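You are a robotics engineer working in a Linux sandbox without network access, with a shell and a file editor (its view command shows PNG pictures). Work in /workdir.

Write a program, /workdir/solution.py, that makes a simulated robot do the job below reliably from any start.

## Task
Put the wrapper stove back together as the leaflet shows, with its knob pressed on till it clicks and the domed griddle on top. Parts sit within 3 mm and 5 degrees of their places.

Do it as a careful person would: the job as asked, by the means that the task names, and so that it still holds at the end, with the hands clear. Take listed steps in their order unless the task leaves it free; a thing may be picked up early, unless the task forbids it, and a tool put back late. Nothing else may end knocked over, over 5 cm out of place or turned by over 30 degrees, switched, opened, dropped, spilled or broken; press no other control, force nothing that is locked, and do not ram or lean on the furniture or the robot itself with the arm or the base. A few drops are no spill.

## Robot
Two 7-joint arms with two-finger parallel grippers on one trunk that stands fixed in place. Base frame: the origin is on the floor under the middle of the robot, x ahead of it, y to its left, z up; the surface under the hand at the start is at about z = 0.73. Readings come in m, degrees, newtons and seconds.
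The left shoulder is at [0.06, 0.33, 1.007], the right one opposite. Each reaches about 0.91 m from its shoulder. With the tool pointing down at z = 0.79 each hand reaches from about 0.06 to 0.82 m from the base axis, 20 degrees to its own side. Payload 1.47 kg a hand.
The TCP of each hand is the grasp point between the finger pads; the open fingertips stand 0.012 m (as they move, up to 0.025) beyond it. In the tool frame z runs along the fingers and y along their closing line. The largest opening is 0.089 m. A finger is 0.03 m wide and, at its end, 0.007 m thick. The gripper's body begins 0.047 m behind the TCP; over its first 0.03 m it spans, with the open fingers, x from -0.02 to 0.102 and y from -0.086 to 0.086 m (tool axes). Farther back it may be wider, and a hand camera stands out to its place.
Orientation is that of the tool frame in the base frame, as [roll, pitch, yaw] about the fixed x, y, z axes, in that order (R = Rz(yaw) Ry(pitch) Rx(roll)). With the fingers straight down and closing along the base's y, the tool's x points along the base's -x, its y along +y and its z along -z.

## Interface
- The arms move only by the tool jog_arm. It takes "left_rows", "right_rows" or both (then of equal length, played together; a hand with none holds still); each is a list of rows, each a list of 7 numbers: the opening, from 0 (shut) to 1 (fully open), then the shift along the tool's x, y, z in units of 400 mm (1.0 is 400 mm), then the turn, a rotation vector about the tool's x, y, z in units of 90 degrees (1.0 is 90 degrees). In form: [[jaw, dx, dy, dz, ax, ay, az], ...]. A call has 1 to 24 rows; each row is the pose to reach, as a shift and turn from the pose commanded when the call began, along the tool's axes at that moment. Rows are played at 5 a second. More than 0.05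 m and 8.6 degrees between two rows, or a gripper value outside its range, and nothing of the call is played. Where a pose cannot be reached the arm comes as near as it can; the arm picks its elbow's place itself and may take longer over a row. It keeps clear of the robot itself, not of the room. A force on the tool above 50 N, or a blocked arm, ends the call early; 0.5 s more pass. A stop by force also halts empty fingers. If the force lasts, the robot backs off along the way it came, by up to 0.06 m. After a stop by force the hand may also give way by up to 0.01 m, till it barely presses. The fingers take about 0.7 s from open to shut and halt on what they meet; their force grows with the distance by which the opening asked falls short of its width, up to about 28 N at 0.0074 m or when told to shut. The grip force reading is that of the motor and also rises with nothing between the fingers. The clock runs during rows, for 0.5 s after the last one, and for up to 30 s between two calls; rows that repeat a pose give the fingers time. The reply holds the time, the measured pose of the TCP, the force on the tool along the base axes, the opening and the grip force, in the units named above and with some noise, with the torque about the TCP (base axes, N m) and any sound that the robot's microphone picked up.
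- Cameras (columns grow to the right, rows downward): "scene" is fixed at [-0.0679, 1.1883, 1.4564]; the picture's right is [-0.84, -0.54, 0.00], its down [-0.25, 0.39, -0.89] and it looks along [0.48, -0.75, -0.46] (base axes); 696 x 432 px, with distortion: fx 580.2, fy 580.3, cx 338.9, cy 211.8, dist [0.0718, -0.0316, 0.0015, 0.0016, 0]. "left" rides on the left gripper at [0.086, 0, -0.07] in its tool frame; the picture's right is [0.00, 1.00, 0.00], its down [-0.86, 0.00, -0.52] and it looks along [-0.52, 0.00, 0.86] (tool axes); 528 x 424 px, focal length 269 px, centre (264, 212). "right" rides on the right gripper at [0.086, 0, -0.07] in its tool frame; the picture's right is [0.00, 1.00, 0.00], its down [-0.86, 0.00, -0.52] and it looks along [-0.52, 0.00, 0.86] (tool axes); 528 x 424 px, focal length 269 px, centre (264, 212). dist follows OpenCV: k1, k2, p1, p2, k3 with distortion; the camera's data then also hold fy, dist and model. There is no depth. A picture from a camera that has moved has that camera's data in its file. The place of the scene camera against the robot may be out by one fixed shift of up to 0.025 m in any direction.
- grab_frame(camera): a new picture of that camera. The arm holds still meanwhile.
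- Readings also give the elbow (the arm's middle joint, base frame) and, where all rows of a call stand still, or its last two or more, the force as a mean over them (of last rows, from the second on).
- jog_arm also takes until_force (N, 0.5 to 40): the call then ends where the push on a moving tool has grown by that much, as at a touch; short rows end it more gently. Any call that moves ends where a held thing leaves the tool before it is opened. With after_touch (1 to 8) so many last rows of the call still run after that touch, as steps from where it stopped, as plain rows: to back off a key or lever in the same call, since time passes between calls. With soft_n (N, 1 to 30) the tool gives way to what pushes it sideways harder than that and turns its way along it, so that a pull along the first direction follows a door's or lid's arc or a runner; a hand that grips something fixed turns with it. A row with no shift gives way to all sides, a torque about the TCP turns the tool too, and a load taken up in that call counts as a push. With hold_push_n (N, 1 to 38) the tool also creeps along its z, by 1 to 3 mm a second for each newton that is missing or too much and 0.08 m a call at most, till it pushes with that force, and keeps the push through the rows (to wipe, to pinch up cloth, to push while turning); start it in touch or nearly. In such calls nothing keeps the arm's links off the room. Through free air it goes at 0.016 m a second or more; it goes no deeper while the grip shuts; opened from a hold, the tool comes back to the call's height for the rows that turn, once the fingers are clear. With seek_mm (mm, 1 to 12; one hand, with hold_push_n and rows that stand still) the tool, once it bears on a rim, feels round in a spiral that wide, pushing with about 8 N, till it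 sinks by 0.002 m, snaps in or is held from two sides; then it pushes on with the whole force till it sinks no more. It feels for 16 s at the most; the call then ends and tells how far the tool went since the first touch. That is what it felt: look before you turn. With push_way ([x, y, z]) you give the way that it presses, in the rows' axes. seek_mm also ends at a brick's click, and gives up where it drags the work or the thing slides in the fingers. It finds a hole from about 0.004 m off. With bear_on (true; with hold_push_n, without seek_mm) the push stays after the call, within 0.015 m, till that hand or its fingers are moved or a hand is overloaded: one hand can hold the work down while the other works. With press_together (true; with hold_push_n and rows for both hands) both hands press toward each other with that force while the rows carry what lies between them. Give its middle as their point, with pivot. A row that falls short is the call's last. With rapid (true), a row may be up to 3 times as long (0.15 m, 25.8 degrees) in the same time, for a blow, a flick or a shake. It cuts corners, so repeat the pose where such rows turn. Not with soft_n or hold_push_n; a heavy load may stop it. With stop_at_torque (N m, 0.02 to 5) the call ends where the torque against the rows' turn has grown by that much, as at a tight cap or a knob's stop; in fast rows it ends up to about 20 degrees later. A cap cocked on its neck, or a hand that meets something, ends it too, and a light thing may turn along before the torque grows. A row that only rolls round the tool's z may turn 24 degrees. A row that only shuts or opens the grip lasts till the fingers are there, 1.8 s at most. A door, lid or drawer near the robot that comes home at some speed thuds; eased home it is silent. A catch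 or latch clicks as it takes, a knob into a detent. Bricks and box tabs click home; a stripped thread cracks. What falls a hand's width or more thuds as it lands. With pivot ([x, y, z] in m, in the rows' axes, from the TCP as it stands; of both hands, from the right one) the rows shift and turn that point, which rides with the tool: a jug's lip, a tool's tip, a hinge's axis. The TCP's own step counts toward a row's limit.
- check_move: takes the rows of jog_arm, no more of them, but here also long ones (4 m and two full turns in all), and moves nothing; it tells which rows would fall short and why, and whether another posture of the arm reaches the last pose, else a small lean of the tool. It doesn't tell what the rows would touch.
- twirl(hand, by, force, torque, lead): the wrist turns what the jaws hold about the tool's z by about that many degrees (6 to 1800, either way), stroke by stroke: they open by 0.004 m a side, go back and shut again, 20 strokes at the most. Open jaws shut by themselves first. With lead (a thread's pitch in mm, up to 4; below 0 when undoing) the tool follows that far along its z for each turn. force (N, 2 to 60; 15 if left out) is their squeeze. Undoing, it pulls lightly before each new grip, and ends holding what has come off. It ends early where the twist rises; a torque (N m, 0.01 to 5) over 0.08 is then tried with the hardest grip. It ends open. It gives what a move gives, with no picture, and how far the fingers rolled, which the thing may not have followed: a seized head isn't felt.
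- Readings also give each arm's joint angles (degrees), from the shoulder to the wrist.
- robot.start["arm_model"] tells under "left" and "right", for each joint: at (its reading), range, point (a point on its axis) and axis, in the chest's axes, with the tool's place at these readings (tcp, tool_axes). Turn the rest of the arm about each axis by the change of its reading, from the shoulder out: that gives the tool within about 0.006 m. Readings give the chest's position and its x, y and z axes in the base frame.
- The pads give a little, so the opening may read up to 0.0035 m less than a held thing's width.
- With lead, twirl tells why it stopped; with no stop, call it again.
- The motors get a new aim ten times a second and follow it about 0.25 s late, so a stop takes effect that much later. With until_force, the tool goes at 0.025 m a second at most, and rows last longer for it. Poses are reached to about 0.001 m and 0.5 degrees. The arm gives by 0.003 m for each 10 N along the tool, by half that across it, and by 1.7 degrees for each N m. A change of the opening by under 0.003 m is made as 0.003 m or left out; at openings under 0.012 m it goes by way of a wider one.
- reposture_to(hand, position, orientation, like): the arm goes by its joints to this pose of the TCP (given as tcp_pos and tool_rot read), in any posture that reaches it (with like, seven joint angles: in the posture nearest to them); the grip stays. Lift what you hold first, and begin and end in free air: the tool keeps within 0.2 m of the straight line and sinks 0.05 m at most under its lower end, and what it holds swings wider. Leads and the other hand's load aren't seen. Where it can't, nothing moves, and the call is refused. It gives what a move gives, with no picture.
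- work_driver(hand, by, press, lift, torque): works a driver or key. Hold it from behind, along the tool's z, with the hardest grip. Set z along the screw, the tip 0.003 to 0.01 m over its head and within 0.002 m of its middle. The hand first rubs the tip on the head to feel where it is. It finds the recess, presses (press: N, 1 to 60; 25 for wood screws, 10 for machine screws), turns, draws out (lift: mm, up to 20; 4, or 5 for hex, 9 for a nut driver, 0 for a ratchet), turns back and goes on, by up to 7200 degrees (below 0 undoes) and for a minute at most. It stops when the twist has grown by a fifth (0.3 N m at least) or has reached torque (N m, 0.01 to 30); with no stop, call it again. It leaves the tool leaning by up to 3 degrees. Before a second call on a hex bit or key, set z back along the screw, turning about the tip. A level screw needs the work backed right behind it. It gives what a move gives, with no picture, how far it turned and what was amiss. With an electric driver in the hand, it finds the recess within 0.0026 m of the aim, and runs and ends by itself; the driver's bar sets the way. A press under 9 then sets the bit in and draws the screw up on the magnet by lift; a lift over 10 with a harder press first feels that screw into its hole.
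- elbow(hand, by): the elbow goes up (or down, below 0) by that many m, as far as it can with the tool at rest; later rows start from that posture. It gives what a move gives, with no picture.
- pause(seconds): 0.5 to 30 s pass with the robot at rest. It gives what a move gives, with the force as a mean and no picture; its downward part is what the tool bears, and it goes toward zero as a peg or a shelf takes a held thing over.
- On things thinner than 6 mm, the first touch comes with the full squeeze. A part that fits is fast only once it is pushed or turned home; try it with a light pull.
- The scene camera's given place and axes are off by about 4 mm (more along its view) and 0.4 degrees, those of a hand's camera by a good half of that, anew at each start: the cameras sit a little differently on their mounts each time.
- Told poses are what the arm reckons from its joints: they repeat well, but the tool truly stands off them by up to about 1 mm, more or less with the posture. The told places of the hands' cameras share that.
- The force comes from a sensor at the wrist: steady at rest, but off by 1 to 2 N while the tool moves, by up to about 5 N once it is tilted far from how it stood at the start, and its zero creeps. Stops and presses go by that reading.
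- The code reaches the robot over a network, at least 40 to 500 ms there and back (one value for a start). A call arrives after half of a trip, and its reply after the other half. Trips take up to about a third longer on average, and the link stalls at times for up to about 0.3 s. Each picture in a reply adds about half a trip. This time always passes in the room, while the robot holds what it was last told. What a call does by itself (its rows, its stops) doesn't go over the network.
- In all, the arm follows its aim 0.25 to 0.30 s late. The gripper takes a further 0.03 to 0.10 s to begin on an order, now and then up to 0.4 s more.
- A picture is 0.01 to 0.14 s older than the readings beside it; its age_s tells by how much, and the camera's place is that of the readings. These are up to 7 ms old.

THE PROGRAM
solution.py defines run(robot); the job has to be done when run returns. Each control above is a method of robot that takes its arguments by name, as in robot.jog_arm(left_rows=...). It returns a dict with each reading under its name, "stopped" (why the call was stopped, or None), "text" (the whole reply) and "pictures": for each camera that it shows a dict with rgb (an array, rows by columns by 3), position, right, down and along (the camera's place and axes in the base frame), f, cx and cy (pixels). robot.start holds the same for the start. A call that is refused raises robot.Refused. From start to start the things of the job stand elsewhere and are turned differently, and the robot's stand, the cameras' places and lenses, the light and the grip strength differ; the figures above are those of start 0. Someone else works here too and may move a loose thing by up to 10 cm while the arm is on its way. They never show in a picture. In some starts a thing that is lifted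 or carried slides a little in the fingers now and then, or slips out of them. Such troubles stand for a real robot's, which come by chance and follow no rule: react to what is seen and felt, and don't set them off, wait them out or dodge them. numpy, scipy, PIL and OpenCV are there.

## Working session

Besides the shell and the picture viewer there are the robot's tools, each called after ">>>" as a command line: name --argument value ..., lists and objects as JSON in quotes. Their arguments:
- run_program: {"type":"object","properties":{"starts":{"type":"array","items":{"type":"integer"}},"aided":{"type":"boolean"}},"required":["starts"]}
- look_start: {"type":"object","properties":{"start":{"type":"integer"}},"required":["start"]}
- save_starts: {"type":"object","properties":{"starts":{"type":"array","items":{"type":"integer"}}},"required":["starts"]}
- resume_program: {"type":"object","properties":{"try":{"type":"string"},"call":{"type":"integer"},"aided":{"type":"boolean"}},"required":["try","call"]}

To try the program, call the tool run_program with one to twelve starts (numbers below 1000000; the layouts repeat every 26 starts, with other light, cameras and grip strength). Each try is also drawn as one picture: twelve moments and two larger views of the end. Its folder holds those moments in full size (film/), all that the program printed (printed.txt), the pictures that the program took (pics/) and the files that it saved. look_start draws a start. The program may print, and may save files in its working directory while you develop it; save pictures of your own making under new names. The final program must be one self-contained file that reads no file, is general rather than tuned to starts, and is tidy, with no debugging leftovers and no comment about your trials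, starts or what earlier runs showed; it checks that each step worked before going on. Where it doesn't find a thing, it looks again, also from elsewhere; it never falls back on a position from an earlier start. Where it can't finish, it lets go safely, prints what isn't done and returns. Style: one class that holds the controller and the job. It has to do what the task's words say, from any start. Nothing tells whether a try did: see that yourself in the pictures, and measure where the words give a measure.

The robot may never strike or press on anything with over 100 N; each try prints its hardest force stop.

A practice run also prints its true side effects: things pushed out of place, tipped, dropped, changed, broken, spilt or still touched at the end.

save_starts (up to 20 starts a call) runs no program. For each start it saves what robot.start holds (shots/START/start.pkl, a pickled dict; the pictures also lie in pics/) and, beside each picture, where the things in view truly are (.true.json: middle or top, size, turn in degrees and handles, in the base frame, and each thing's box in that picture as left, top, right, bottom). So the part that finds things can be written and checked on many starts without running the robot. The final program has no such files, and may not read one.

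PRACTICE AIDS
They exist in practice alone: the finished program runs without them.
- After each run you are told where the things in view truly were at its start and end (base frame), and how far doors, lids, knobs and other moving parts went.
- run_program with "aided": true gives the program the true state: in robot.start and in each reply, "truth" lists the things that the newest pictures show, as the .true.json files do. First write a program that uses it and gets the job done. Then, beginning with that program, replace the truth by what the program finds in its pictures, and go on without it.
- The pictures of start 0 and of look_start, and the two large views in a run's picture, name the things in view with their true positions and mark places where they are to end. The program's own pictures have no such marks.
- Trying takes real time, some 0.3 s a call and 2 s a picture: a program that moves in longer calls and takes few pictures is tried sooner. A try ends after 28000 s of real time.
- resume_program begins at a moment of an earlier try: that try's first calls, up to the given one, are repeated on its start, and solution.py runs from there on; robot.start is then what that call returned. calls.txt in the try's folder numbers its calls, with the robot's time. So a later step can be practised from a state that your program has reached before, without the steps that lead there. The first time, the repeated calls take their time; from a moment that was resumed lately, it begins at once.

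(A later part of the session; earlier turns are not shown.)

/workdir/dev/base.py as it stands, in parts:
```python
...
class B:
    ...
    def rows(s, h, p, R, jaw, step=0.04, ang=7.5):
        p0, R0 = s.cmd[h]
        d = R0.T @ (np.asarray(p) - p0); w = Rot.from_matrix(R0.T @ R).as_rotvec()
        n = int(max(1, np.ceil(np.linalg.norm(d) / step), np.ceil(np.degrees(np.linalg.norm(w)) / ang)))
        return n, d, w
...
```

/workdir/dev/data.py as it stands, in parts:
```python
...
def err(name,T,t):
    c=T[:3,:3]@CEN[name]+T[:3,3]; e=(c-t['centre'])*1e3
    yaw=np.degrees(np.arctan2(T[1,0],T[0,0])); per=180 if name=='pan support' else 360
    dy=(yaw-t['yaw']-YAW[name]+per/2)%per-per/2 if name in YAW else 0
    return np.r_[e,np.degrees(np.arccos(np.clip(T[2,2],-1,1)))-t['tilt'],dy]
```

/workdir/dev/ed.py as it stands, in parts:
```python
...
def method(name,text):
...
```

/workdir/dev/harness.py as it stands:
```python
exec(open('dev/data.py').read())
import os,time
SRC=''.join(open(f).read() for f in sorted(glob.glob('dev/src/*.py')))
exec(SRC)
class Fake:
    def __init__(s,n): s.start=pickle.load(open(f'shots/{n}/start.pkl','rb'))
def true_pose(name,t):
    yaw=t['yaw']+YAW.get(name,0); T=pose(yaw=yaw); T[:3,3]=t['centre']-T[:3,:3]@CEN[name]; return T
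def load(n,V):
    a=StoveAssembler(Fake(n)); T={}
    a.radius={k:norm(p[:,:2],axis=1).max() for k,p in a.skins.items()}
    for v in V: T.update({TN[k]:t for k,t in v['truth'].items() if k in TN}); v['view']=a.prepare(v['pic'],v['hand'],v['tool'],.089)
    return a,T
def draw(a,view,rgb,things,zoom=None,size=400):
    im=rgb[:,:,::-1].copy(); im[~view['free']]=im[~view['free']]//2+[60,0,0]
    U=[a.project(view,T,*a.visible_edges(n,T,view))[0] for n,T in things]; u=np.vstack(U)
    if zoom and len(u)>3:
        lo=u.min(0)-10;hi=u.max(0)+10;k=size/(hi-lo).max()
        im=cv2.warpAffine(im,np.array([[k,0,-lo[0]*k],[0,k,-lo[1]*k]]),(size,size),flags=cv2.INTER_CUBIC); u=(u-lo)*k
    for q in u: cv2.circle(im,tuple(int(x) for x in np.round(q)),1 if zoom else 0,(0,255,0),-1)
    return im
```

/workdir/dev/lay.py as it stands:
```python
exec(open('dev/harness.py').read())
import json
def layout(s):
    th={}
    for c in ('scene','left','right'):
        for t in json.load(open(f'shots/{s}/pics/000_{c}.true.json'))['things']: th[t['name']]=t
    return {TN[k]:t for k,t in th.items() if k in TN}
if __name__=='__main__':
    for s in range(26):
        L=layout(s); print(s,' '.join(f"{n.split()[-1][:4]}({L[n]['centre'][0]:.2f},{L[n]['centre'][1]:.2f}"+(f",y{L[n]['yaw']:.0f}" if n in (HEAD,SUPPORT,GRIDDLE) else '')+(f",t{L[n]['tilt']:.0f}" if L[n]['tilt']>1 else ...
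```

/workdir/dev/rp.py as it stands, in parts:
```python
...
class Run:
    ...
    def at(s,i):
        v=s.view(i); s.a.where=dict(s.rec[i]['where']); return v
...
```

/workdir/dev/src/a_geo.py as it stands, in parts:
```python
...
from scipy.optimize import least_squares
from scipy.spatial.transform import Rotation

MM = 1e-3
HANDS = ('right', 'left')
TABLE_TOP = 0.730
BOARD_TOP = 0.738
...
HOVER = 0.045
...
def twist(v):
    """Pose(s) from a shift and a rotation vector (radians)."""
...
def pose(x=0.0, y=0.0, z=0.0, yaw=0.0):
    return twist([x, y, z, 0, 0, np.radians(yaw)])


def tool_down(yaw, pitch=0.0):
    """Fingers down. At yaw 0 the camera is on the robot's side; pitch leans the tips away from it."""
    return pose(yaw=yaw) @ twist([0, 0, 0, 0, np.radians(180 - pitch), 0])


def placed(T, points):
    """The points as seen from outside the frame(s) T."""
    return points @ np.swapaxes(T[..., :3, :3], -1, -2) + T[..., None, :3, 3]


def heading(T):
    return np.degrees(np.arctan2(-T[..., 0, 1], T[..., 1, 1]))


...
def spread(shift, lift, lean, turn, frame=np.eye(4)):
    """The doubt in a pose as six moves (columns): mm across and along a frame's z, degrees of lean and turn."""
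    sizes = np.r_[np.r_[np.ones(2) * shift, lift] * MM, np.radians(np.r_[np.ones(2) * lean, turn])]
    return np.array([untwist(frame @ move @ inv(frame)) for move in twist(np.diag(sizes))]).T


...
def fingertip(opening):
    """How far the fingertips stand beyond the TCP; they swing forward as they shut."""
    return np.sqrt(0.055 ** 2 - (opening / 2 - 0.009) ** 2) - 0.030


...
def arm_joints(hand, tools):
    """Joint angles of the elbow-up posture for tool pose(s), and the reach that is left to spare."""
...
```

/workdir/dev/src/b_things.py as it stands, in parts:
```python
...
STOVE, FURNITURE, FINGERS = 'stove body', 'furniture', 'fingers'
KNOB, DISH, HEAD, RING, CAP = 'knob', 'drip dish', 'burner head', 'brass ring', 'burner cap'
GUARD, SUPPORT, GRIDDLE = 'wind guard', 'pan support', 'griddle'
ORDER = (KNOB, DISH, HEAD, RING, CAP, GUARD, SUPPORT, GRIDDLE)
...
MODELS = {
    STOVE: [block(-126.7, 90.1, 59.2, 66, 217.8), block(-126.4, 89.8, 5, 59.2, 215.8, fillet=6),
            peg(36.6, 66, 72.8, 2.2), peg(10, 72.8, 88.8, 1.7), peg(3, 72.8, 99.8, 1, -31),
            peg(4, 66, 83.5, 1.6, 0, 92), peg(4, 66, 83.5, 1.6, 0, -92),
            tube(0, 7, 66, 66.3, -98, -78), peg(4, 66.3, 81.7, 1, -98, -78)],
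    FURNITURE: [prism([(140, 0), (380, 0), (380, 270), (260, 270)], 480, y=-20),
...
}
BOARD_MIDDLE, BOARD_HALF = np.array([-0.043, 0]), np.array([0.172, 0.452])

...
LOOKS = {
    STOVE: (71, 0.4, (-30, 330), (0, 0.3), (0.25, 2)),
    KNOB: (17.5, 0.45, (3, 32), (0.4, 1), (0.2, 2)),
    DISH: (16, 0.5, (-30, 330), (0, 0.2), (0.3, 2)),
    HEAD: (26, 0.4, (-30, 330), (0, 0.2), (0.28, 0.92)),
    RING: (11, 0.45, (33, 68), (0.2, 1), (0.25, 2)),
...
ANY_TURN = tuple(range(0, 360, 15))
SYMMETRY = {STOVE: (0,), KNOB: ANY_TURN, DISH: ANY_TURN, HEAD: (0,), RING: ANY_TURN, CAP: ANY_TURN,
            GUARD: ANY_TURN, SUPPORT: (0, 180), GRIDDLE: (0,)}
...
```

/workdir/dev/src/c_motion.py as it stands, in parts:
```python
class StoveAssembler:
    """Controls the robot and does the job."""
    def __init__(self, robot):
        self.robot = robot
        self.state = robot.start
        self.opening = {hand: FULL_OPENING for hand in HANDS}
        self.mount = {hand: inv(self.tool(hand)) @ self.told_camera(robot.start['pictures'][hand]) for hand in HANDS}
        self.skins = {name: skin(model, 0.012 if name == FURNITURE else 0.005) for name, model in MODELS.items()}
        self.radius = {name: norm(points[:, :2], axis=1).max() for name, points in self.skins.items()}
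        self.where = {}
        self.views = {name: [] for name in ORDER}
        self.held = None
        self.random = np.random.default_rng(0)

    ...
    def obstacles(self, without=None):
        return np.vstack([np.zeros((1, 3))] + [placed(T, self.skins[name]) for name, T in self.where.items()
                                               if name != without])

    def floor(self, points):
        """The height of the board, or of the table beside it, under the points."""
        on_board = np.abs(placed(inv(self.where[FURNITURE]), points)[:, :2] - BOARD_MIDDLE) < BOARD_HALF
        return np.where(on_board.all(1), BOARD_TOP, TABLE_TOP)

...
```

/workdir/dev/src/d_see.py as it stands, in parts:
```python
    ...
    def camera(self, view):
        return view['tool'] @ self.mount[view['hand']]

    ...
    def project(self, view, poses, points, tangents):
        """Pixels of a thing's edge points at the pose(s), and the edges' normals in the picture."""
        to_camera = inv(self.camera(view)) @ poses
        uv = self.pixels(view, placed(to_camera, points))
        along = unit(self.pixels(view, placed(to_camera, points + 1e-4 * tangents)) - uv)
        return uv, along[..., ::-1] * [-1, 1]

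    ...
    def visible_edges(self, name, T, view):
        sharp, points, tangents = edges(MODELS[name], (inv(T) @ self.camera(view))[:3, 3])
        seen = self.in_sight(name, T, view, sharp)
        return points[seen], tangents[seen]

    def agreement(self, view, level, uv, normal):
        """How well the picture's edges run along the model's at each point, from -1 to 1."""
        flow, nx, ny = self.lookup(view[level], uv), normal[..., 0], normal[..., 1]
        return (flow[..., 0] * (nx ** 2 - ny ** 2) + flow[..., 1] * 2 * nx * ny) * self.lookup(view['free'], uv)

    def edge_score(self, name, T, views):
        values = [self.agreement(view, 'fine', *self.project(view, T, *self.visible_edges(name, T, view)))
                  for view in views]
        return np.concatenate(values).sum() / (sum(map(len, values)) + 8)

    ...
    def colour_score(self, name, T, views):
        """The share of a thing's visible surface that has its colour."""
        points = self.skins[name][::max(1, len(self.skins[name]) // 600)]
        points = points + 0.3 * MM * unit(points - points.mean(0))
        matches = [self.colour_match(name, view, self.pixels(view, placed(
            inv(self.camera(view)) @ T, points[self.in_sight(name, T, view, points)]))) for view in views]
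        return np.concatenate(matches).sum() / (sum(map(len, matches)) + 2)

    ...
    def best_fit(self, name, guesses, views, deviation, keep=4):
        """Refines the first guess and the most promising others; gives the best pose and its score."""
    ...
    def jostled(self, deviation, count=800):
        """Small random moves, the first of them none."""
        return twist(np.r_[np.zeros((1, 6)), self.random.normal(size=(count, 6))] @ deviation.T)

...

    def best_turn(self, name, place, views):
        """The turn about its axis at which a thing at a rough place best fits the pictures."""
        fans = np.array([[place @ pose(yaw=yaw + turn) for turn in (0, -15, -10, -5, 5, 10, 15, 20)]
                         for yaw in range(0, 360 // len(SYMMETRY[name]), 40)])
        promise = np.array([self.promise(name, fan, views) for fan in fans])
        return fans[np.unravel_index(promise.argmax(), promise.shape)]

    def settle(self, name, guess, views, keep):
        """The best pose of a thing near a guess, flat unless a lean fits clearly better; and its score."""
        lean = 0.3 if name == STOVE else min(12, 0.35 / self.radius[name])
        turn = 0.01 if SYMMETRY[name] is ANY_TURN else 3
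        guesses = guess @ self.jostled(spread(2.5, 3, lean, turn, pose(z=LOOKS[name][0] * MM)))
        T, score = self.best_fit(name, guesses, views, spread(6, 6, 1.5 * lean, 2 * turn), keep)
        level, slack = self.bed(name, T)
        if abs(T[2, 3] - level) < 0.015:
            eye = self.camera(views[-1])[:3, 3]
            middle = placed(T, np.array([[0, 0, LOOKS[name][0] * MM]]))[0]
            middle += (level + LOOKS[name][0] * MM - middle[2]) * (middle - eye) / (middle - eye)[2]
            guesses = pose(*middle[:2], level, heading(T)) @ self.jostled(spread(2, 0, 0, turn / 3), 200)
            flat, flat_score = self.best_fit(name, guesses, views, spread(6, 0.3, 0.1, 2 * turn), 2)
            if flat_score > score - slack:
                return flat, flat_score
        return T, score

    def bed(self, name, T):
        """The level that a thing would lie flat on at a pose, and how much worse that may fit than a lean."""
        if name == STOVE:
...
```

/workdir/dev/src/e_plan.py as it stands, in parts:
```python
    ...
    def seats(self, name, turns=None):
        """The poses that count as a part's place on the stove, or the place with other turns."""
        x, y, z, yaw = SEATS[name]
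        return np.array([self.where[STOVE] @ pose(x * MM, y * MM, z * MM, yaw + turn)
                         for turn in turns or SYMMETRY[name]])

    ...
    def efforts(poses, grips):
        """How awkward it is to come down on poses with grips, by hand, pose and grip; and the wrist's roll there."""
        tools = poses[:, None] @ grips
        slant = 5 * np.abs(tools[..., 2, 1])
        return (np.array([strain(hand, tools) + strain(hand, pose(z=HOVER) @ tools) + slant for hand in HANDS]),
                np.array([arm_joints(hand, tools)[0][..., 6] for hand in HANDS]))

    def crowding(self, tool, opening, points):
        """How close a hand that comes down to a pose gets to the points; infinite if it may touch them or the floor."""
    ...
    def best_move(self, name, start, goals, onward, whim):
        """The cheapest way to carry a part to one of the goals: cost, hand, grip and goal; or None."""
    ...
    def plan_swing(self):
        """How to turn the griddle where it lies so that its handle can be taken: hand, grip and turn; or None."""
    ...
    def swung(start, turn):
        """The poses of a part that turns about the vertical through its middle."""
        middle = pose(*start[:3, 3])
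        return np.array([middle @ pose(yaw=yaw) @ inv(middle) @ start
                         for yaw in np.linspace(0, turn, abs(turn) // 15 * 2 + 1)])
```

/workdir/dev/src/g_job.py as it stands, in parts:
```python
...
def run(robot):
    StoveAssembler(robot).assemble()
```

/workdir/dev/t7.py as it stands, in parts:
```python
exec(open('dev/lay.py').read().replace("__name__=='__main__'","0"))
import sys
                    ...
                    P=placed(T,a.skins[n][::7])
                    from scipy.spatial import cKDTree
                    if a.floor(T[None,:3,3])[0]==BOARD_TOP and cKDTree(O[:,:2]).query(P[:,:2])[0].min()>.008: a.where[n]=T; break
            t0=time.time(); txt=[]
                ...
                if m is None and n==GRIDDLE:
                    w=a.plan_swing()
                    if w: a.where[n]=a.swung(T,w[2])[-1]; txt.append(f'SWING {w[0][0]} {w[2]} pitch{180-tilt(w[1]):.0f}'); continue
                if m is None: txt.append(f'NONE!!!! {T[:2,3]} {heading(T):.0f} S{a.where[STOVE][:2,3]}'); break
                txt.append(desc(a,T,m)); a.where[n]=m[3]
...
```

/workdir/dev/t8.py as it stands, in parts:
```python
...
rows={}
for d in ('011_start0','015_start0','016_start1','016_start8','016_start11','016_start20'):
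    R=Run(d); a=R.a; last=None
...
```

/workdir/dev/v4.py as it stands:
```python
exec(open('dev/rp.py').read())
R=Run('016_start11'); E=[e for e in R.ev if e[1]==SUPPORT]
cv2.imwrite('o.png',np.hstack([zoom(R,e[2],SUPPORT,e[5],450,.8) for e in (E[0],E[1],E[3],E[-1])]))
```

View /workdir/o.png

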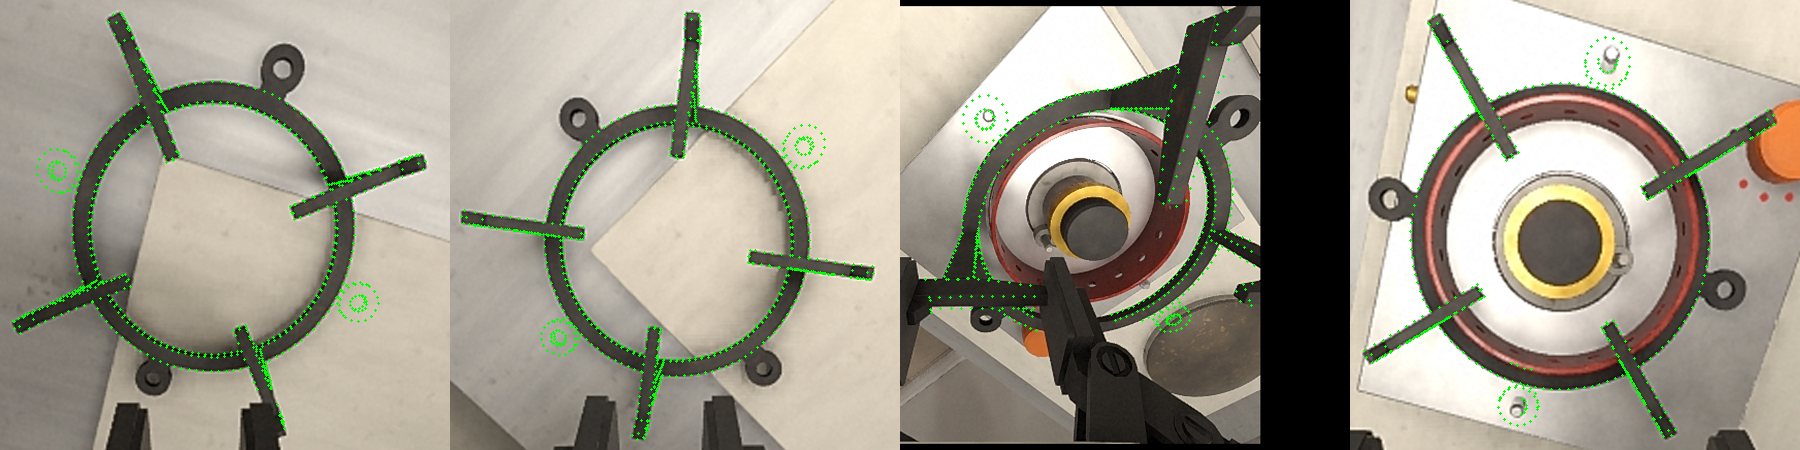

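```bash
cd /workdir; python3 - <<'E'
import sys; sys.path.insert(0,'dev'); from ed import *
method('promise','''    def promise(self, name, guesses, views, eyes_only=False):
        """A rough edge score for each of many poses that lie near the first."""
        total, count = np.zeros(len(guesses)), 8
        for view in views:
            points, tangents = self.visible_edges(name, guesses[0], view)
            chosen = np.arange(0, len(points), len(points) // 120 + 1)
            if eyes_only:
                chosen = (norm(points[:, :2], axis=1) > self.foot[name] + 0.002) & (points[:, 2] < 0.012)
            uv, normal = self.project(view, guesses, points[chosen], tangents[chosen])
            total += self.agreement(view, 'coarse', uv, normal).sum(-1)
            count += uv.shape[1]
        return total / count
''')
method('best_turn','''    def best_turn(self, name, place, views, eyes_only=False):
        """A thing turned about its axis to where it, or only its eyes, fit the pictures best."""
        fans = np.array([[place @ pose(yaw=yaw + turn) for turn in (0, -15, -10, -5, 5, 10)]
                         for yaw in range(0, 360 // len(SYMMETRY[name]), 30)])
        promise = np.array([self.promise(name, fan, views, eyes_only) for fan in fans])
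        return fans[np.unravel_index(promise.argmax(), promise.shape)]
''')
method('settle','''    def settle(self, name, guess, views, keep):
        """The best pose of a thing near a guess, and its score. A pose in which it could rest is preferred."""
        lean = 0.3 if name == STOVE else min(12, 0.35 / self.radius[name])
        turn = 0.01 if SYMMETRY[name] is ANY_TURN else 3
        heart, freedom = np.array([[0, 0, LOOKS[name][0] * MM]]), spread(6, 6, 1.5 * lean, 2 * turn)
        guesses = guess @ self.jostled(spread(2.5, 3, lean, turn, pose(*heart[0])))
        free, score = self.best_fit(name, guesses, views, freedom, keep)
        if name in EYED:
            free, score = self.best_fit(name, self.best_turn(name, free, views, True)[None], views, freedom, 0)
        options, middle = [(score, score, free)], placed(free, heart)[0]
        sight = middle - self.camera(views[-1])[:3, 3]
        for bed, slack in self.beds(name, free):
            off = placed(bed, heart)[0] - middle
            if abs(off[2]) < 0.015:
                guesses = pose(*(sight * off[2] / sight[2] - off)) @ bed @ self.jostled(spread(2, 0, 0, turn / 3), 200)
                T, score = self.best_fit(name, guesses, views, spread(6, 0.3, 0.1, 2 * turn), 2)
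                options.append((score + slack, score, T))
        return max(options, key=lambda option: option[0])[:0:-1]
''')
method('bed','''    def beds(self, name, T):
        """The poses near T in which a thing could rest, each with how much worse it may fit than a free pose.

        They are: flat on its seat, on the board or on the table, or leaning from the board's edge.
        """
        def flat(level):
            return pose(*T[:2, 3], level, heading(T))

        if name == STOVE:
            return [(flat(BOARD_TOP), 0.1)]
        seat, board, foot = self.seats(name)[0], self.where[FURNITURE], self.foot[name]
        if norm(seat[:2, 3] - T[:2, 3]) < 0.006:
            return [(flat(seat[2, 3]), 0.06)]
        weight = placed(inv(board) @ T, np.array([[0.033 * (name == GRIDDLE), 0, 0]]))[0] - BOARD_MIDDLE
        side = (np.abs(weight[:2]) - BOARD_HALF).argmax()
        beyond, beds = abs(weight[side]) - BOARD_HALF[side], []
        if beyond < 0.005:
            beds.append((flat(BOARD_TOP), 0.12 if beyond < -0.008 else 0.03))
        if beyond > foot - 0.005:
            beds.append((flat(TABLE_TOP), 0.03))
        if -0.005 < beyond < foot + 0.003 and foot < 0.03:
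            slope = np.arcsin((BOARD_TOP - TABLE_TOP) / (foot + np.clip(beyond, 0, foot)))
            hinge = np.cross([0, 0, 1], board[:3, side]) * np.sign(weight[side])
            beds.append((twist([*T[:2, 3], TABLE_TOP + foot * np.sin(slope), *hinge * slope]) @ pose(yaw=heading(T)), 0.06))
        return beds
''')
sub("BOARD_MIDDLE, BOARD_HALF = np.array([-0.043, 0]), np.array([0.172, 0.452])","BOARD_MIDDLE, BOARD_HALF = np.array([-0.043, 0, 0]), np.array([0.170, 0.450])\nEYED = (HEAD, SUPPORT)")
sub("np.abs(placed(inv(self.where[FURNITURE]), points)[:, :2] - BOARD_MIDDLE) < BOARD_HALF","np.abs(placed(inv(self.where[FURNITURE]), points) - BOARD_MIDDLE)[:, :2] < BOARD_HALF + 0.002")
sub("        self.where = {}\n","        self.foot = {name: MODELS[name][0]['outline'][:, 0].max() for name in ORDER}\n        self.where = {}\n")
E
cat > dev/t9.py <<'E'
exec(open('dev/rp.py').read())
names=[ORDER[int(c)] for c in sys.argv[1]]; rows={}
for d in sys.argv[2:] or ('015_start0','016_start1','016_start8','016_start11','016_start20'):
    R=Run(d); a=R.a
    for e in R.ev:
        if e[0]!='see' or e[1] not in names: continue
        name=e[1]; t=R.rec[e[2]]['truth'].get(name)
        if t is None: continue
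        ids=e[6] or [e[2]]; V=[R.view(i) for i in ids]; R.at(e[2])
        if np.abs(err(name,e[4],t)[:2]).max()>12: continue
        t0=time.time(); T,sc=a.settle(name,e[4],V,3); x=err(name,T,t); s1=a.edge_score(name,T,V[-1:])
        ey=a.promise(name,T[None],V,True)[0] if name in EYED else 0
        rows.setdefault(name,[]).append([*x,s1,a.colour_score(name,T,V[-1:]),ey,time.time()-t0])
        if abs(x[:3]).max()>2.2 or abs(x[3:]).max()>2.5 or s1<LOOKS[name][1]+.03 or (name in EYED and ey<.2) or t['tilt']>8: print(d,e[2],name,len(V),'err',x,f'sc {s1:.2f} eye {ey:.2f} tilt',t['tilt'],flush=True)
np.set_printoptions(precision=2)
for n in rows: x=np.array(rows[n]); print(n,len(x),'med',np.median(x,0),'\n   rms',np.sqrt((x[:,:5]**2).mean(0)),'min',x[:,5:8].min(0))
E
(ulimit -v 1900000; timeout 550 python3 dev/t9.py 0147 >/tmp/a.txt 2>&1 & timeout 550 python3 dev/t9.py 2356 > /tmp/b.txt 2>&1; wait; cat /tmp/a.txt /tmp/b.txt | sed 's/  */ /g')
```

```text
015_start0 15 knob 3 err [-0.4 -1.2 0.2 0. 0. ] sc 0.46 eye 0.00 tilt 0
016_start1 9 knob 1 err [-0.9 0.5 0. -1.2 0. ] sc 0.79 eye 0.00 tilt 22
016_start1 10 knob 2 err [-1. 0.4 0.3 -1.3 0. ] sc 0.76 eye 0.00 tilt 22
016_start1 11 knob 3 err [-1.2 0.4 -0.1 -1.5 0. ] sc 0.78 eye 0.00 tilt 22
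016_start1 33 burner cap 1 err [ 0.1 2.3 4.5 11.3 0. ] sc 0.87 eye 0.00 tilt 0
016_start8 42 burner cap 1 err [ 1.8 -1.4 3.7 -10. 0. ] sc 0.85 eye 0.00 tilt 24
016_start8 43 burner cap 2 err [-0.3 0.7 -2.6 -4.2 0. ] sc 0.74 eye 0.00 tilt 24
016_start8 44 burner cap 3 err [-0.3 -0.1 0.5 -0. 0. ] sc 0.68 eye 0.00 tilt 24
016_start8 45 burner cap 1 err [ 1.4 0.2 2.2 -4.2 0. ] sc 0.85 eye 0.00 tilt 24
016_start8 46 burner cap 2 err [ 0.8 0. 0.6 -2.9 0. ] sc 0.62 eye 0.00 tilt 24
016_start8 47 burner cap 3 err [-0.2 -0.5 -2.2 -4.2 0. ] sc 0.75 eye 0.00 tilt 24
016_start8 49 burner cap 1 err [-4.2 -0.9 5.1 21. 0. ] sc 0.84 eye 0.00 tilt 0
016_start8 65 griddle 1 err [-2.6 1.8 4.9 -5. -0. ] sc 0.82 eye 0.00 tilt 5
016_start8 66 griddle 1 err [-2.8 2.2 5. -5. -0. ] sc 0.81 eye 0.00 tilt 5
016_start8 67 griddle 2 err [-2.6 2.1 5. -5. -0.3] sc 0.74 eye 0.00 tilt 5
016_start20 93 burner cap 1 err [ 3. -0.6 3.4 -5.6 0. ] sc 0.79 eye 0.00 tilt 24
016_start20 94 burner cap 2 err [ 0.7 0.5 -0.5 -0.4 0. ] sc 0.61 eye 0.00 tilt 24
016_start20 95 burner cap 3 err [ 0.6 1.7 -0.5 0.8 0. ] sc 0.62 eye 0.00 tilt 24
016_start20 97 burner cap 1 err [ 2.3 2.5 1.7 -4.5 0. ] sc 0.74 eye 0.00 tilt 23
016_start20 98 burner cap 2 err [ 1.1 2.1 -1. -2.3 0. ] sc 0.56 eye 0.00 tilt 23
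016_start20 99 burner cap 3 err [ 1.1 1.1 -1. 5.4 0. ] sc 0.64 eye 0.00 tilt 23
016_start20 101 burner cap 1 err [2.3 0.4 2.6 0.2 0. ] sc 0.73 eye 0.00 tilt 21
016_start20 102 burner cap 1 err [ 1.5 3.6 2.3 -0.8 0. ] sc 0.82 eye 0.00 tilt 21
016_start20 112 burner cap 1 err [-0.9 -0.4 5.1 -7.6 0. ] sc 0.83 eye 0.00 tilt 21
016_start20 113 burner cap 1 err [ 2.6 -0.1 3.6 -0.2 0. ] sc 0.81 eye 0.00 tilt 21
knob 27 med [-0.43 -0.27 0.05 0. 0. 0.79 0.75 0. 0.53] 
 rms [0.59 0.78 0.25 0.43 0. ] min [0.46 0.7 0. ]
drip dish 31 med [-0.12 0.02 0.05 0.02 0. 0.78 0.98 0. 1.05] 
 rms [0.5 0.54 0.39 0.04 0. ] min [0.69 0.92 0. ]
burner cap 42 med [-0.33 -0.28 0.11 0. 0. 0.78 0.68 0. 0.43] 
 rms [1.32 1.07 1.87 4.57 0. ] min [0.56 0.32 0. ]
griddle 31 med [-0.12 -0.1 -0.03 0.02 0.04 0.83 0.88 0. 1.3 ] 
 rms [0.98 0.79 1.6 1.56 0.27] min [0.66 0.81 0. ]
016_start8 36 brass ring 1 err [-1.4 -1.2 -0.4 0.3 0. ] sc 0.80 eye 0.00 tilt 14
016_start8 37 brass ring 2 err [-1.2 -0.9 -0.1 0.4 0. ] sc 0.80 eye 0.00 tilt 14
016_start8 38 brass ring 3 err [-1. -0.7 0.2 0.5 0. ] sc 0.82 eye 0.00 tilt 14
016_start20 81 burner head 1 err [-0.8 2.1 -0. 0. -0.7] sc 0.76 eye 0.20 tilt 0
016_start20 85 burner head 1 err [-0.7 1.8 -0.3 0. 0. ] sc 0.80 eye 0.14 tilt 0
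016_start20 86 burner head 2 err [-0.7 1.5 -0. 0. 0.2] sc 0.75 eye 0.19 tilt 0
burner head 49 med [-0.58 0.89 -0.01 0.01 -0.19 0.7 0.98 0.31 1.46] 
 rms [0.68 1.27 0.25 0.02 0.38] min [0.45 0.75 0.14]
brass ring 25 med [-0.32 0.26 0.21 0.01 0. 0.83 0.81 0. 0.51] 
 rms [0.61 0.84 0.45 0.14 0. ] min [0.76 0.65 0. ]
wind guard 20 med [0.04 0.09 0.06 0.02 0. 0.91 0.44 0. 0.65] 
 rms [0.44 0.61 0.19 0.15 0. ] min [0.86 0.33 0. ]
pan support 32 med [-0.22 -0.94 0.06 0.02 -0.02 0.81 0.54 0.43 3.78] 
 rms [0.49 1.03 0.53 0.07 0.21] min [0.58 0.28 0.34]
```

```bash
cd /workdir; python3 - <<'E'
import sys; sys.path.insert(0,'dev'); from ed import *
method('settle','''    def settle(self, name, guess, views, keep):
        """The best pose of a thing near a guess, and its score. A pose in which it could rest is preferred."""
        small = self.radius[name] < 0.045
        lean = 0.3 if name == STOVE else min(12, 0.35 / self.radius[name])
        turn = 0.01 if SYMMETRY[name] is ANY_TURN else 3
        heart, freedom = pose(z=LOOKS[name][0] * MM), spread(6, 6, 1.5 * lean, 2 * turn)
        free, score = self.best_fit(name, guess @ self.jostled(spread(2.5, 3, lean, turn, heart)), views, freedom, keep)
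        if name in EYED:
            free, score = self.best_fit(name, self.best_turn(name, free, views, True)[None], views, freedom, 0)
        best = (score - (0.15 if small or name == STOVE else 0.04), free, score)
        middle = (free @ heart)[:3, 3]
        sight = middle - self.camera(views[-1])[:3, 3]
        for bed in self.beds(name, pose(*middle, heading(free))):
            off = (bed @ heart)[:3, 3] - middle
            if abs(off[2]) < 0.015:
                guesses = pose(*(sight * off[2] / sight[2] - off)) @ bed @ self.jostled(spread(2, 0, 0, turn / 3), 200)
                T, score = self.best_fit(name, guesses, views, spread(6, 0.3, 0.1, 2 * turn), 2)
                best = max(best, (score, T, score), key=lambda option: option[0])
        return best[1:]
''')
method('beds','''    def beds(self, name, T):
        """The poses near T in which a thing could rest.

        It may lie flat on its seat, on the board or on the table, or lean from the board's edge.
        """
        def flat(level):
            return pose(*T[:2, 3], level, heading(T))

        if name == STOVE:
            return [flat(BOARD_TOP)]
        seat, board, foot = self.seats(name)[0], self.where[FURNITURE], self.foot[name]
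        if norm(seat[:2, 3] - T[:2, 3]) < 0.008:
            return [flat(seat[2, 3])]
        place = (inv(board) @ T)[:3, 3] - BOARD_MIDDLE
        side = (np.abs(place[:2]) - BOARD_HALF).argmax()
        beyond = abs(place[side]) - BOARD_HALF[side]
        beds = [flat(BOARD_TOP)] * int(beyond < 0.005 + 0.03 * (name == GRIDDLE)) + [flat(TABLE_TOP)] * int(beyond > foot - 0.005)
        if -0.005 < beyond < foot + 0.003 and foot < 0.03:
            slope = np.arcsin((BOARD_TOP - TABLE_TOP) / (foot + np.clip(beyond, 0, foot)))
            hinge = np.cross([0, 0, 1], board[:3, side]) * np.sign(place[side])
            beds.append(twist([*T[:2, 3], TABLE_TOP + foot * np.sin(slope), *hinge * slope]) @ pose(yaw=heading(T)))
        return beds
''')
E
sed -i "s/ or t\['tilt'\]>8:/:/" dev/t9.py
(ulimit -v 1900000; timeout 550 python3 dev/t9.py 0147 >/tmp/a.txt 2>&1 & timeout 550 python3 dev/t9.py 235 > /tmp/b.txt 2>&1; wait; cat /tmp/a.txt /tmp/b.txt | sed 's/  */ /g')
```

```text
015_start0 15 knob 3 err [-0.4 -1.2 0.2 0. 0. ] sc 0.46 eye 0.00 tilt 0
016_start1 9 knob 1 err [-1.1 0.8 -1.1 -6. 0. ] sc 0.73 eye 0.00 tilt 22
016_start1 10 knob 2 err [-1.2 0.5 -0.7 -6. 0. ] sc 0.61 eye 0.00 tilt 22
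016_start8 42 burner cap 1 err [ 1.6 -1.4 1.1 -24. 0. ] sc 0.72 eye 0.00 tilt 24
016_start8 44 burner cap 3 err [-0.2 0. -0.6 -5.6 0. ] sc 0.55 eye 0.00 tilt 24
016_start8 45 burner cap 1 err [ 2.2 0. 1.1 -24. 0. ] sc 0.73 eye 0.00 tilt 24
016_start8 46 burner cap 2 err [-0.9 0.1 -2.4 -0. 0. ] sc 0.70 eye 0.00 tilt 24
016_start11 19 drip dish 1 err [ 1.4 0.5 -2.1 7. 0. ] sc 0.81 eye 0.00 tilt 0
016_start11 20 drip dish 2 err [-2.4 0.4 -0.1 8.2 0. ] sc 0.76 eye 0.00 tilt 0
016_start20 93 burner cap 1 err [-1.4 1.8 -2.8 0.6 0. ] sc 0.73 eye 0.00 tilt 24
016_start20 94 burner cap 2 err [-1.3 1. -2.6 -1.4 0. ] sc 0.61 eye 0.00 tilt 24
016_start20 95 burner cap 3 err [-1.2 0.3 -2.4 -1.9 0. ] sc 0.47 eye 0.00 tilt 24
016_start20 97 burner cap 1 err [-1.7 1. -2.9 -0.6 0. ] sc 0.70 eye 0.00 tilt 23
016_start20 98 burner cap 2 err [-0.4 2.2 -2.5 -1.6 0. ] sc 0.65 eye 0.00 tilt 23
016_start20 99 burner cap 3 err [ 1.1 1.1 -1. 5.4 0. ] sc 0.64 eye 0.00 tilt 23
016_start20 101 burner cap 1 err [-1.3 2.3 -2.1 -0.1 0. ] sc 0.70 eye 0.00 tilt 21
016_start20 112 burner cap 1 err [ 0.2 1.6 -1.1 -4.2 0. ] sc 0.76 eye 0.00 tilt 21
knob 27 med [-0.43 -0.27 0.04 0. 0. 0.8 0.75 0. 0.54] 
 rms [0.61 0.79 0.36 1.63 0. ] min [0.46 0.7 0. ]
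drip dish 31 med [-0.12 0.1 0. 0.02 0. 0.78 0.98 0. 1.13] 
 rms [0.7 0.54 0.54 1.93 0. ] min [0.69 0.92 0. ]
burner cap 42 med [-0.68 -0.08 0.03 0. 0. 0.76 0.75 0. 0.54] 
 rms [0.96 0.95 1.25 5.44 0. ] min [0.47 0.32 0. ]
griddle 31 med [-0.12 -0.1 -0.12 0.02 0.04 0.84 0.88 0. 1.26] 
 rms [0.81 0.48 0.46 0.16 0.3 ] min [0.66 0.81 0. ]
016_start20 81 burner head 1 err [-0.8 2.1 -0. 0. -0.7] sc 0.76 eye 0.20 tilt 0
016_start20 85 burner head 1 err [-0.7 1.8 -0.3 0. 0. ] sc 0.80 eye 0.14 tilt 0
016_start20 86 burner head 2 err [-0.7 1.5 -0. 0. 0.2] sc 0.75 eye 0.19 tilt 0
burner head 49 med [-0.58 0.89 -0.01 0.01 -0.19 0.7 0.98 0.31 1.56] 
 rms [0.68 1.27 0.25 0.02 0.38] min [0.45 0.75 0.14]
brass ring 25 med [-0.32 0.26 0.21 0.01 0. 0.83 0.81 0. 0.58] 
 rms [0.63 0.86 0.48 0.25 0. ] min [0.76 0.7 0. ]
wind guard 20 med [0.04 0.09 0.06 0.02 0. 0.91 0.44 0. 0.6 ] 
 rms [0.44 0.61 0.19 0.15 0. ] min [0.86 0.33 0. ]
```

```bash
cd /workdir; (ulimit -v 1900000; timeout 500 python3 dev/t7.py 0 01234567 0,1,2,3,4,5,6,7,8,9,10,11,12 >/tmp/a.txt 2>&1 & timeout 500 python3 dev/t7.py 0 01234567 13,14,15,16,17,18,19,20,21,22,23,24,25 > /tmp/b.txt 2>&1; wait; cat /tmp/a.txt /tmp/b.txt | grep -E 'griddle|\||NONE|c[6-9]\.|c[1-9][0-9]' | sed -e 's/goal\[[^]]*\]//g' -e 's/  */ /g')
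```

```text
0 griddle 6.3s r c2.1 yaw-83>-75 pitch0 | l c2.1 yaw-75>180 pitch0 
1 griddle 0.6s NONE!!!! [ 0.7 -0.5] -113 S[ 0.7 -0.1]
2 griddle 0.4s r c2.7 yaw81>180 pitch8 
3 burner head 1.1s r c6.2 yaw119>-150 pitch15 
3 griddle 2.0s r c5.6 yaw104>-120 pitch15 | l c1.8 yaw-120>180 pitch0 
4 griddle 0.3s r c3.0 yaw-74>180 pitch8 
5 griddle 0.6s r c2.3 yaw76>180 pitch0 
6 griddle 0.3s r c3.6 yaw-90>180 pitch8 
7 griddle 0.6s NONE!!!! [ 0.6 -0.5] -41 S[ 0.6 -0.1]
8 griddle 0.5s NONE!!!! [ 0.7 -0.4] -38 S[ 0.6 -0. ]
9 griddle 0.1s r c3.4 yaw172>180 pitch15 
10 griddle 0.3s r c2.4 yaw-176>180 pitch8 
11 griddle 10.8s SWING r -90 pitch15 | r c3.6 yaw179>90 pitch0 | l c2.6 yaw-90>180 pitch8 
12 griddle 1.7s r c2.8 yaw-60>-30 pitch0 | r c3.1 yaw150>-0 pitch8 
13 griddle 0.6s NONE!!!! [ 0.7 -0.6] 41 S[ 0.6 -0.2]
14 griddle 0.6s NONE!!!! [ 0.7 -0.5] -52 S[ 0.7 -0.1]
15 griddle 2.6s r c2.5 yaw38>75 pitch0 | l c2.4 yaw-105>180 pitch8 
16 griddle 27.0s SWING r 30 pitch0 | r c2.1 yaw50>180 pitch0 
17 griddle 0.8s NONE!!!! [ 0.6 -0.4] -69 S[ 0.6 -0. ]
18 griddle 0.5s NONE!!!! [ 0.7 -0.4] -105 S[ 0.6 -0.1]
19 griddle 0.3s r c4.0 yaw-90>180 pitch15 
20 burner head 0.7s r c7.9 yaw126>150 pitch22 
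20 griddle 19.2s SWING r 120 pitch15 | r c2.8 yaw-152>-120 pitch0 | l c2.5 yaw-120>180 pitch8 
21 griddle 0.5s r c1.7 yaw152>180 pitch0 
22 griddle 0.5s NONE!!!! [ 0.7 -0.5] -57 S[ 0.7 -0.1]
23 griddle 0.2s r c3.2 yaw-179>180 pitch15 
24 griddle 2.0s r c2.5 yaw-68>-90 pitch0 | l c2.3 yaw-90>180 pitch0 
25 griddle 1.4s NONE!!!! [ 0.6 -0.4] -54 S[ 0.6 -0. ]
```

```bash
cd /workdir; cat > dev/t10.py <<'E'
exec(open('dev/lay.py').read().replace("__name__=='__main__'","0"))
for s in range(26):
    L=layout(s); a=StoveAssembler(Fake(s)); c=L[STOVE]['centre'] if STOVE in L else [.678,-.113,0]
    a.where[STOVE]=a.where[FURNITURE]=pose(c[0]+.01,c[1],BOARD_TOP)
    T=true_pose(GRIDDLE,L[GRIDDLE]); T[2,3]=BOARD_TOP; a.where[GRIDDLE]=T; rel=(inv(a.where[STOVE])@T)
    end=placed(rel,np.array([[.19,0,0]]))[0]
    print(s,'S',(a.where[STOVE][:2,3]*1e3).round(),'rel',(rel[:2,3]*1e3).round(),f'{heading(T):.0f}','end',(end[:2]*1e3).round(),'tilt',L[GRIDDLE]['tilt'])
E
timeout 100 python3 dev/t10.py | sed 's/  */ /g'; cat dev/lay.py | head -20
```

```text
0 S [638. 37.] rel [ 110. -402.] -173 end [ -78. -425.] tilt 4
1 S [ 688. -113.] rel [ 15. -393.] -113 end [ -60. -568.] tilt 0
2 S [588. -63.] rel [ -31. -382.] -9 end [ 157. -412.] tilt 0
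3 S [638. 37.] rel [ -4. -396.] 14 end [ 180. -350.] tilt 0
4 S [ 638. -113.] rel [ 31. -392.] -164 end [-151. -444.] tilt 0
5 S [ 588. -163.] rel [ -59. -406.] -14 end [ 125. -452.] tilt 0
6 S [588. -13.] rel [ 31. -345.] 180 end [-159. -345.] tilt 0
7 S [ 638. -113.] rel [ 10. -377.] -41 end [ 154. -501.] tilt 0
8 S [638. -13.] rel [ 57. -416.] -38 end [ 206. -533.] tilt 5
9 S [ 688. -113.] rel [ -14. -427.] 82 end [ 12. -239.] tilt 0
10 S [ 638. -113.] rel [ 22. -454.] 94 end [ 8. -265.] tilt 0
11 S [688. -13.] rel [ 4. -317.] -1 end [ 193. -320.] tilt 0
12 S [ 638. -113.] rel [ 74. -410.] -150 end [ -90. -505.] tilt 5
13 S [ 638. -163.] rel [ 68. -430.] 41 end [ 212. -306.] tilt 4
14 S [ 688. -113.] rel [ 41. -379.] -52 end [ 158. -528.] tilt 0
15 S [688. -13.] rel [ -45. -428.] 128 end [-162. -279.] tilt 0
16 S [ 588. -113.] rel [-129. -348.] -70 end [ -64. -526.] tilt 0
17 S [588. -13.] rel [ -30. -394.] -69 end [ 38. -571.] tilt 0
18 S [638. -63.] rel [ 20. -384.] -105 end [ -30. -568.] tilt 0
19 S [ 688. -113.] rel [ 31. -345.] 180 end [-159. -345.] tilt 0
20 S [688. -63.] rel [ -67. -339.] -2 end [ 122. -346.] tilt 0
21 S [ 588. -163.] rel [ -5. -445.] 62 end [ 85. -278.] tilt 0
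22 S [ 688. -113.] rel [ 25. -392.] -57 end [ 129. -551.] tilt 0
23 S [638. -63.] rel [ 57. -450.] 91 end [ 54. -261.] tilt 4
24 S [638. -63.] rel [ 14. -412.] -158 end [-162. -484.] tilt 0
25 S [638. -13.] rel [ 8. -366.] -54 end [ 120. -519.] tilt 0
exec(open('dev/harness.py').read())
import json
def layout(s):
    th={}
    for c in ('scene','left','right'):
        for t in json.load(open(f'shots/{s}/pics/000_{c}.true.json'))['things']: th[t['name']]=t
    return {TN[k]:t for k,t in th.items() if k in TN}
if __name__=='__main__':
    for s in range(26):
        L=layout(s); print(s,' '.join(f"{n.split()[-1][:4]}({L[n]['centre'][0]:.2f},{L[n]['centre'][1]:.2f}"+(f",y{L[n]['yaw']:.0f}" if n in (HEAD,SUPPORT,GRIDDLE) else '')+(f",t{L[n]['tilt']:.0f}" if L[n]['tilt']>1 else '')+')' if n in L else n[:4]+'-' for n in (STOVE,)+ORDER))
```

```bash
cd /workdir; python3 - <<'E'
import sys; sys.path.insert(0,'dev'); from ed import *
method('swung','')
method('plan_swing','''    def plan_drag(self):
        """How to slide the griddle round by its handle till it can be carried: hand, grip and its path; or None."""
        start, points, options = self.where[GRIDDLE], self.obstacles(GRIDDLE), []
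        pitches = np.tile([0, -15, 15, -30, 30], 2)
        grips = np.array([pose(0.126, 0, (9 + 15 * abs(np.sin(np.radians(pitch)))) * MM) @ tool_down(side, pitch)
                          @ pose(z=-fingertip(0.022)) for side, pitch in zip(np.repeat([0, 180], 5), pitches)])
        place = (inv(self.where[FURNITURE]) @ start)[:3, 3]
        inward = placed(self.where[FURNITURE], np.array([[-0.04, 0.3 * np.sign(place[1]), 0]]))[0] - start[:3, 3]
        handle, nearby = self.skins[GRIDDLE][self.skins[GRIDDLE][:, 0] > 0.11][::7], cKDTree(points)
        room = min(0.02, nearby.query(placed(start, handle))[0].min() - 0.002)
        for turn, pull in product(range(-180, 181, 30), (0, 0.5, 1) if start[2, 3] > TABLE_TOP + 0.002 else (0,)):
            path = np.array([pose(*(start[:3, 3] + inward * pull * min(2 * share, 1))[:2], BOARD_TOP,
                                  heading(start) + turn * share) for share in np.linspace(0, 1, 13)])
            if nearby.query(placed(path, handle))[0].min() > room:
                costs = (self.efforts(path, grips)[0].max(1) + (pitches / 25) ** 2 + abs(turn) / 60 + pull
                         + self.prospects(GRIDDLE, path[-1:], 3)[0])
                options += [(costs[h, g], HANDS[h], grips[g], path) for h, g in np.argwhere(np.isfinite(costs))]
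        for _, hand, grip, path in sorted(options, key=lambda option: option[0])[:60]:
            if (all(np.isfinite(self.crowding(pose(z=0.004) @ T @ grip, 0.045, points)) for T in path[::2])
                    and self.plan(GRIDDLE, path[-1])):
                return hand, grip, path
        return None
''')
method('plan','''    def prospects(self, name, places, detour=np.inf):
        """How awkward it would be to take a part on from places to its seat; a change of grip costs `detour`."""
        grips, costs = self.grips(name)
        seating = self.efforts(self.seats(name), grips)[0].min(1, keepdims=True)
        return (self.efforts(places, grips)[0] + costs + np.minimum(seating, seating.min() + detour)).min((0, 2))

    def plan(self, name, start, whim=0):
        """The next move for a part: to its seat or, where no one grip serves for both ends, to a stop."""
        move = self.best_move(name, start, self.seats(name), 0, whim)
        stops = self.stops(name) if move is None else []
        if len(stops):
            move = self.best_move(name, start, stops, self.prospects(name, stops), whim)
        return move
''')
sub("from scipy.spatial.transform","from scipy.spatial import cKDTree\nfrom scipy.spatial.transform")
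s=open('dev/t7.py').read()
s=s.replace("w=a.plan_swing()","w=a.plan_drag()").replace("a.where[n]=a.swung(T,w[2])[-1]; txt.append(f'SWING {w[0][0]} {w[2]} pitch","a.where[n]=w[2][-1]; txt.append(f'DRAG {w[0][0]} {heading(inv(T)@w[2][-1]):.0f} {norm((w[2][-1]-T)[:2,3])*1e3:.0f}mm pitch")
open('dev/t7.py','w').write(s)
E
(ulimit -v 1900000; timeout 500 python3 dev/t7.py 0 7 1,7,8,11,12,13 >/tmp/a.txt 2>&1 & timeout 500 python3 dev/t7.py 0 7 14,16,17,18,20,22,25 > /tmp/b.txt 2>&1; wait; cat /tmp/a.txt /tmp/b.txt | sed -e 's/goal\[[^]]*\]//g' -e 's/  */ /g')
```

```text
1 griddle 3.6s DRAG r -30 0mm pitch15 | r c4.3 yaw-53>-120 pitch0 | l c3.0 yaw-120>180 pitch8 
7 griddle 4.6s DRAG r -30 92mm pitch15 | r c3.1 yaw-161>-0 pitch8 
8 griddle 7.8s DRAG r -0 151mm pitch15 | r c3.2 yaw52>-105 pitch0 | l c2.0 yaw-105>180 pitch0 
11 griddle 3.9s DRAG r -90 0mm pitch15 | r c3.6 yaw179>90 pitch0 | l c2.6 yaw-90>180 pitch8 
12 griddle 2.4s r c2.8 yaw-60>-30 pitch0 | r c3.1 yaw150>-0 pitch8 
13 griddle 0.8s NONE!!!! [ 0.7 -0.6] 41 S[ 0.6 -0.2]
14 griddle 10.7s DRAG r -90 56mm pitch30 | r c3.8 yaw128>75 pitch0 | l c3.3 yaw-105>180 pitch8 
16 griddle 33.8s DRAG r -0 50mm pitch0 | r c2.2 yaw20>180 pitch0 
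17 griddle 11.1s DRAG r 30 0mm pitch15 | r c3.6 yaw-129>-0 pitch8 
18 griddle 4.8s DRAG r -30 0mm pitch0 | r c3.4 yaw-45>-90 pitch8 | l c2.3 yaw-90>180 pitch0 
20 griddle 1.3s DRAG r 30 0mm pitch15 | r c5.0 yaw118>180 pitch22 
22 griddle 12.6s DRAG r -90 56mm pitch30 | r c3.8 yaw-57>-120 pitch0 | l c3.0 yaw-120>180 pitch8 
25 griddle 19.7s DRAG r 0 41mm pitch15 | r c3.3 yaw36>-105 pitch0 | l c2.0 yaw-105>180 pitch0 
```

```bash
cd /workdir; cat > dev/t11.py <<'E'
exec(open('dev/lay.py').read().replace("__name__=='__main__'","0"))
def setup(s):
    L=layout(s); a=StoveAssembler(Fake(s)); c=L[STOVE]['centre']
    a.where[STOVE]=a.where[FURNITURE]=pose(c[0]+.01,c[1],BOARD_TOP)
    for n in ORDER[:-1]: a.where[n]=a.seats(n)[0]
    T=true_pose(GRIDDLE,L[GRIDDLE]); T[2,3]=BOARD_TOP; a.where[GRIDDLE]=T; return a,T
a,T=setup(13)
for side in (0,180):
  for pitch in (-45,-30,-15,0,15,30,38,45):
    g=pose(0.126, 0, (9 + 15 * abs(np.sin(np.radians(pitch)))) * MM) @ tool_down(side, pitch)@ pose(z=-fingertip(0.022))
    an,sp=arm_joints('right',T@g); print(side,pitch,an.round(),round(sp,3),round(arm_joints('right',pose(z=HOVER)@T@g)[1],3),a.crowding(T@g,.045,a.obstacles(GRIDDLE)))
import cProfile,pstats
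a,T=setup(25); cProfile.run('a.plan_drag()','/tmp/p'); pstats.Stats('/tmp/p').sort_stats('cumtime').print_stats(12)
E
timeout 200 python3 dev/t11.py | sed 's/  */ /g' | cut -c1-120
```

```text
0 -45 [ -3. 81. 0. 23. -31. 109. 135.] -0.175 -0.175 inf
0 -30 [ -6. 79. 0. 23. -22. 99. 134.] -0.129 -0.131 inf
0 -15 [-10. 78. 0. 23. -12. 88. 131.] -0.082 -0.085 inf
0 0 [-14. 79. 0. 23. 0. 78. 125.] -0.038 -0.041 0.4
0 15 [-18. 80. 0. 23. 14. 70. 117.] -0.001 -0.002 0.4
0 30 [-21. 64. 0. 56. 35. 50. 98.] 0.026 0.027 0.4
0 38 [-22. 62. 0. 61. 47. 48. 87.] 0.035 0.037 0.4
0 45 [-24. 62. 0. 63. 58. 49. 78.] 0.04 0.043 0.4
180 -45 [ -24. 62. 0. 63. 58. 49. -102.] 0.04 0.043 0.4
180 -30 [-21. 64. 0. 56. 35. 50. -82.] 0.026 0.027 0.4
180 -15 [-18. 80. 0. 23. 14. 70. -63.] -0.001 -0.002 inf
180 0 [-14. 79. 0. 23. -0. 78. -55.] -0.038 -0.041 inf
180 15 [-10. 78. 0. 23. -12. 88. -49.] -0.082 -0.085 inf
180 30 [ -6. 79. 0. 23. -22. 99. -46.] -0.129 -0.131 inf
180 38 [ -4. 80. 0. 23. -27. 104. -45.] -0.154 -0.155 inf
180 45 [ -3. 81. 0. 23. -31. 109. -45.] -0.175 -0.175 inf
Sun Dec 27 03:22:13 2026 /tmp/p

 2578853 function calls (2577114 primitive calls) in 14.942 seconds

 Ordered by: cumulative time
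 List reduced from 209 to 12 due to restriction <12>

 ncalls tottime percall cumtime percall filename:lineno(function)
 1 0.000 0.000 14.942 14.942 {built-in method builtins.exec}
 1 0.000 0.000 14.942 14.942 <string>:1(<module>)
 1 0.217 0.217 14.941 14.941 <string>:893(plan_drag)
 6 0.002 0.000 12.469 2.078 <string>:885(plan)
 12 0.075 0.006 12.314 1.026 <string>:856(best_move)
 197 2.290 0.012 9.474 0.048 <string>:837(crowding)
 1995 0.316 0.000 4.528 0.002 <string>:120(skin)
 25 0.018 0.001 3.522 0.141 <string>:462(way)
 25 0.053 0.002 2.497 0.100 <string>:430(route)
 78265 2.151 0.000 2.151 0.000 {method 'reduce' of 'numpy.ufunc' objects}
 1409 0.606 0.000 1.834 0.001 <string>:237(arm_joints)
```

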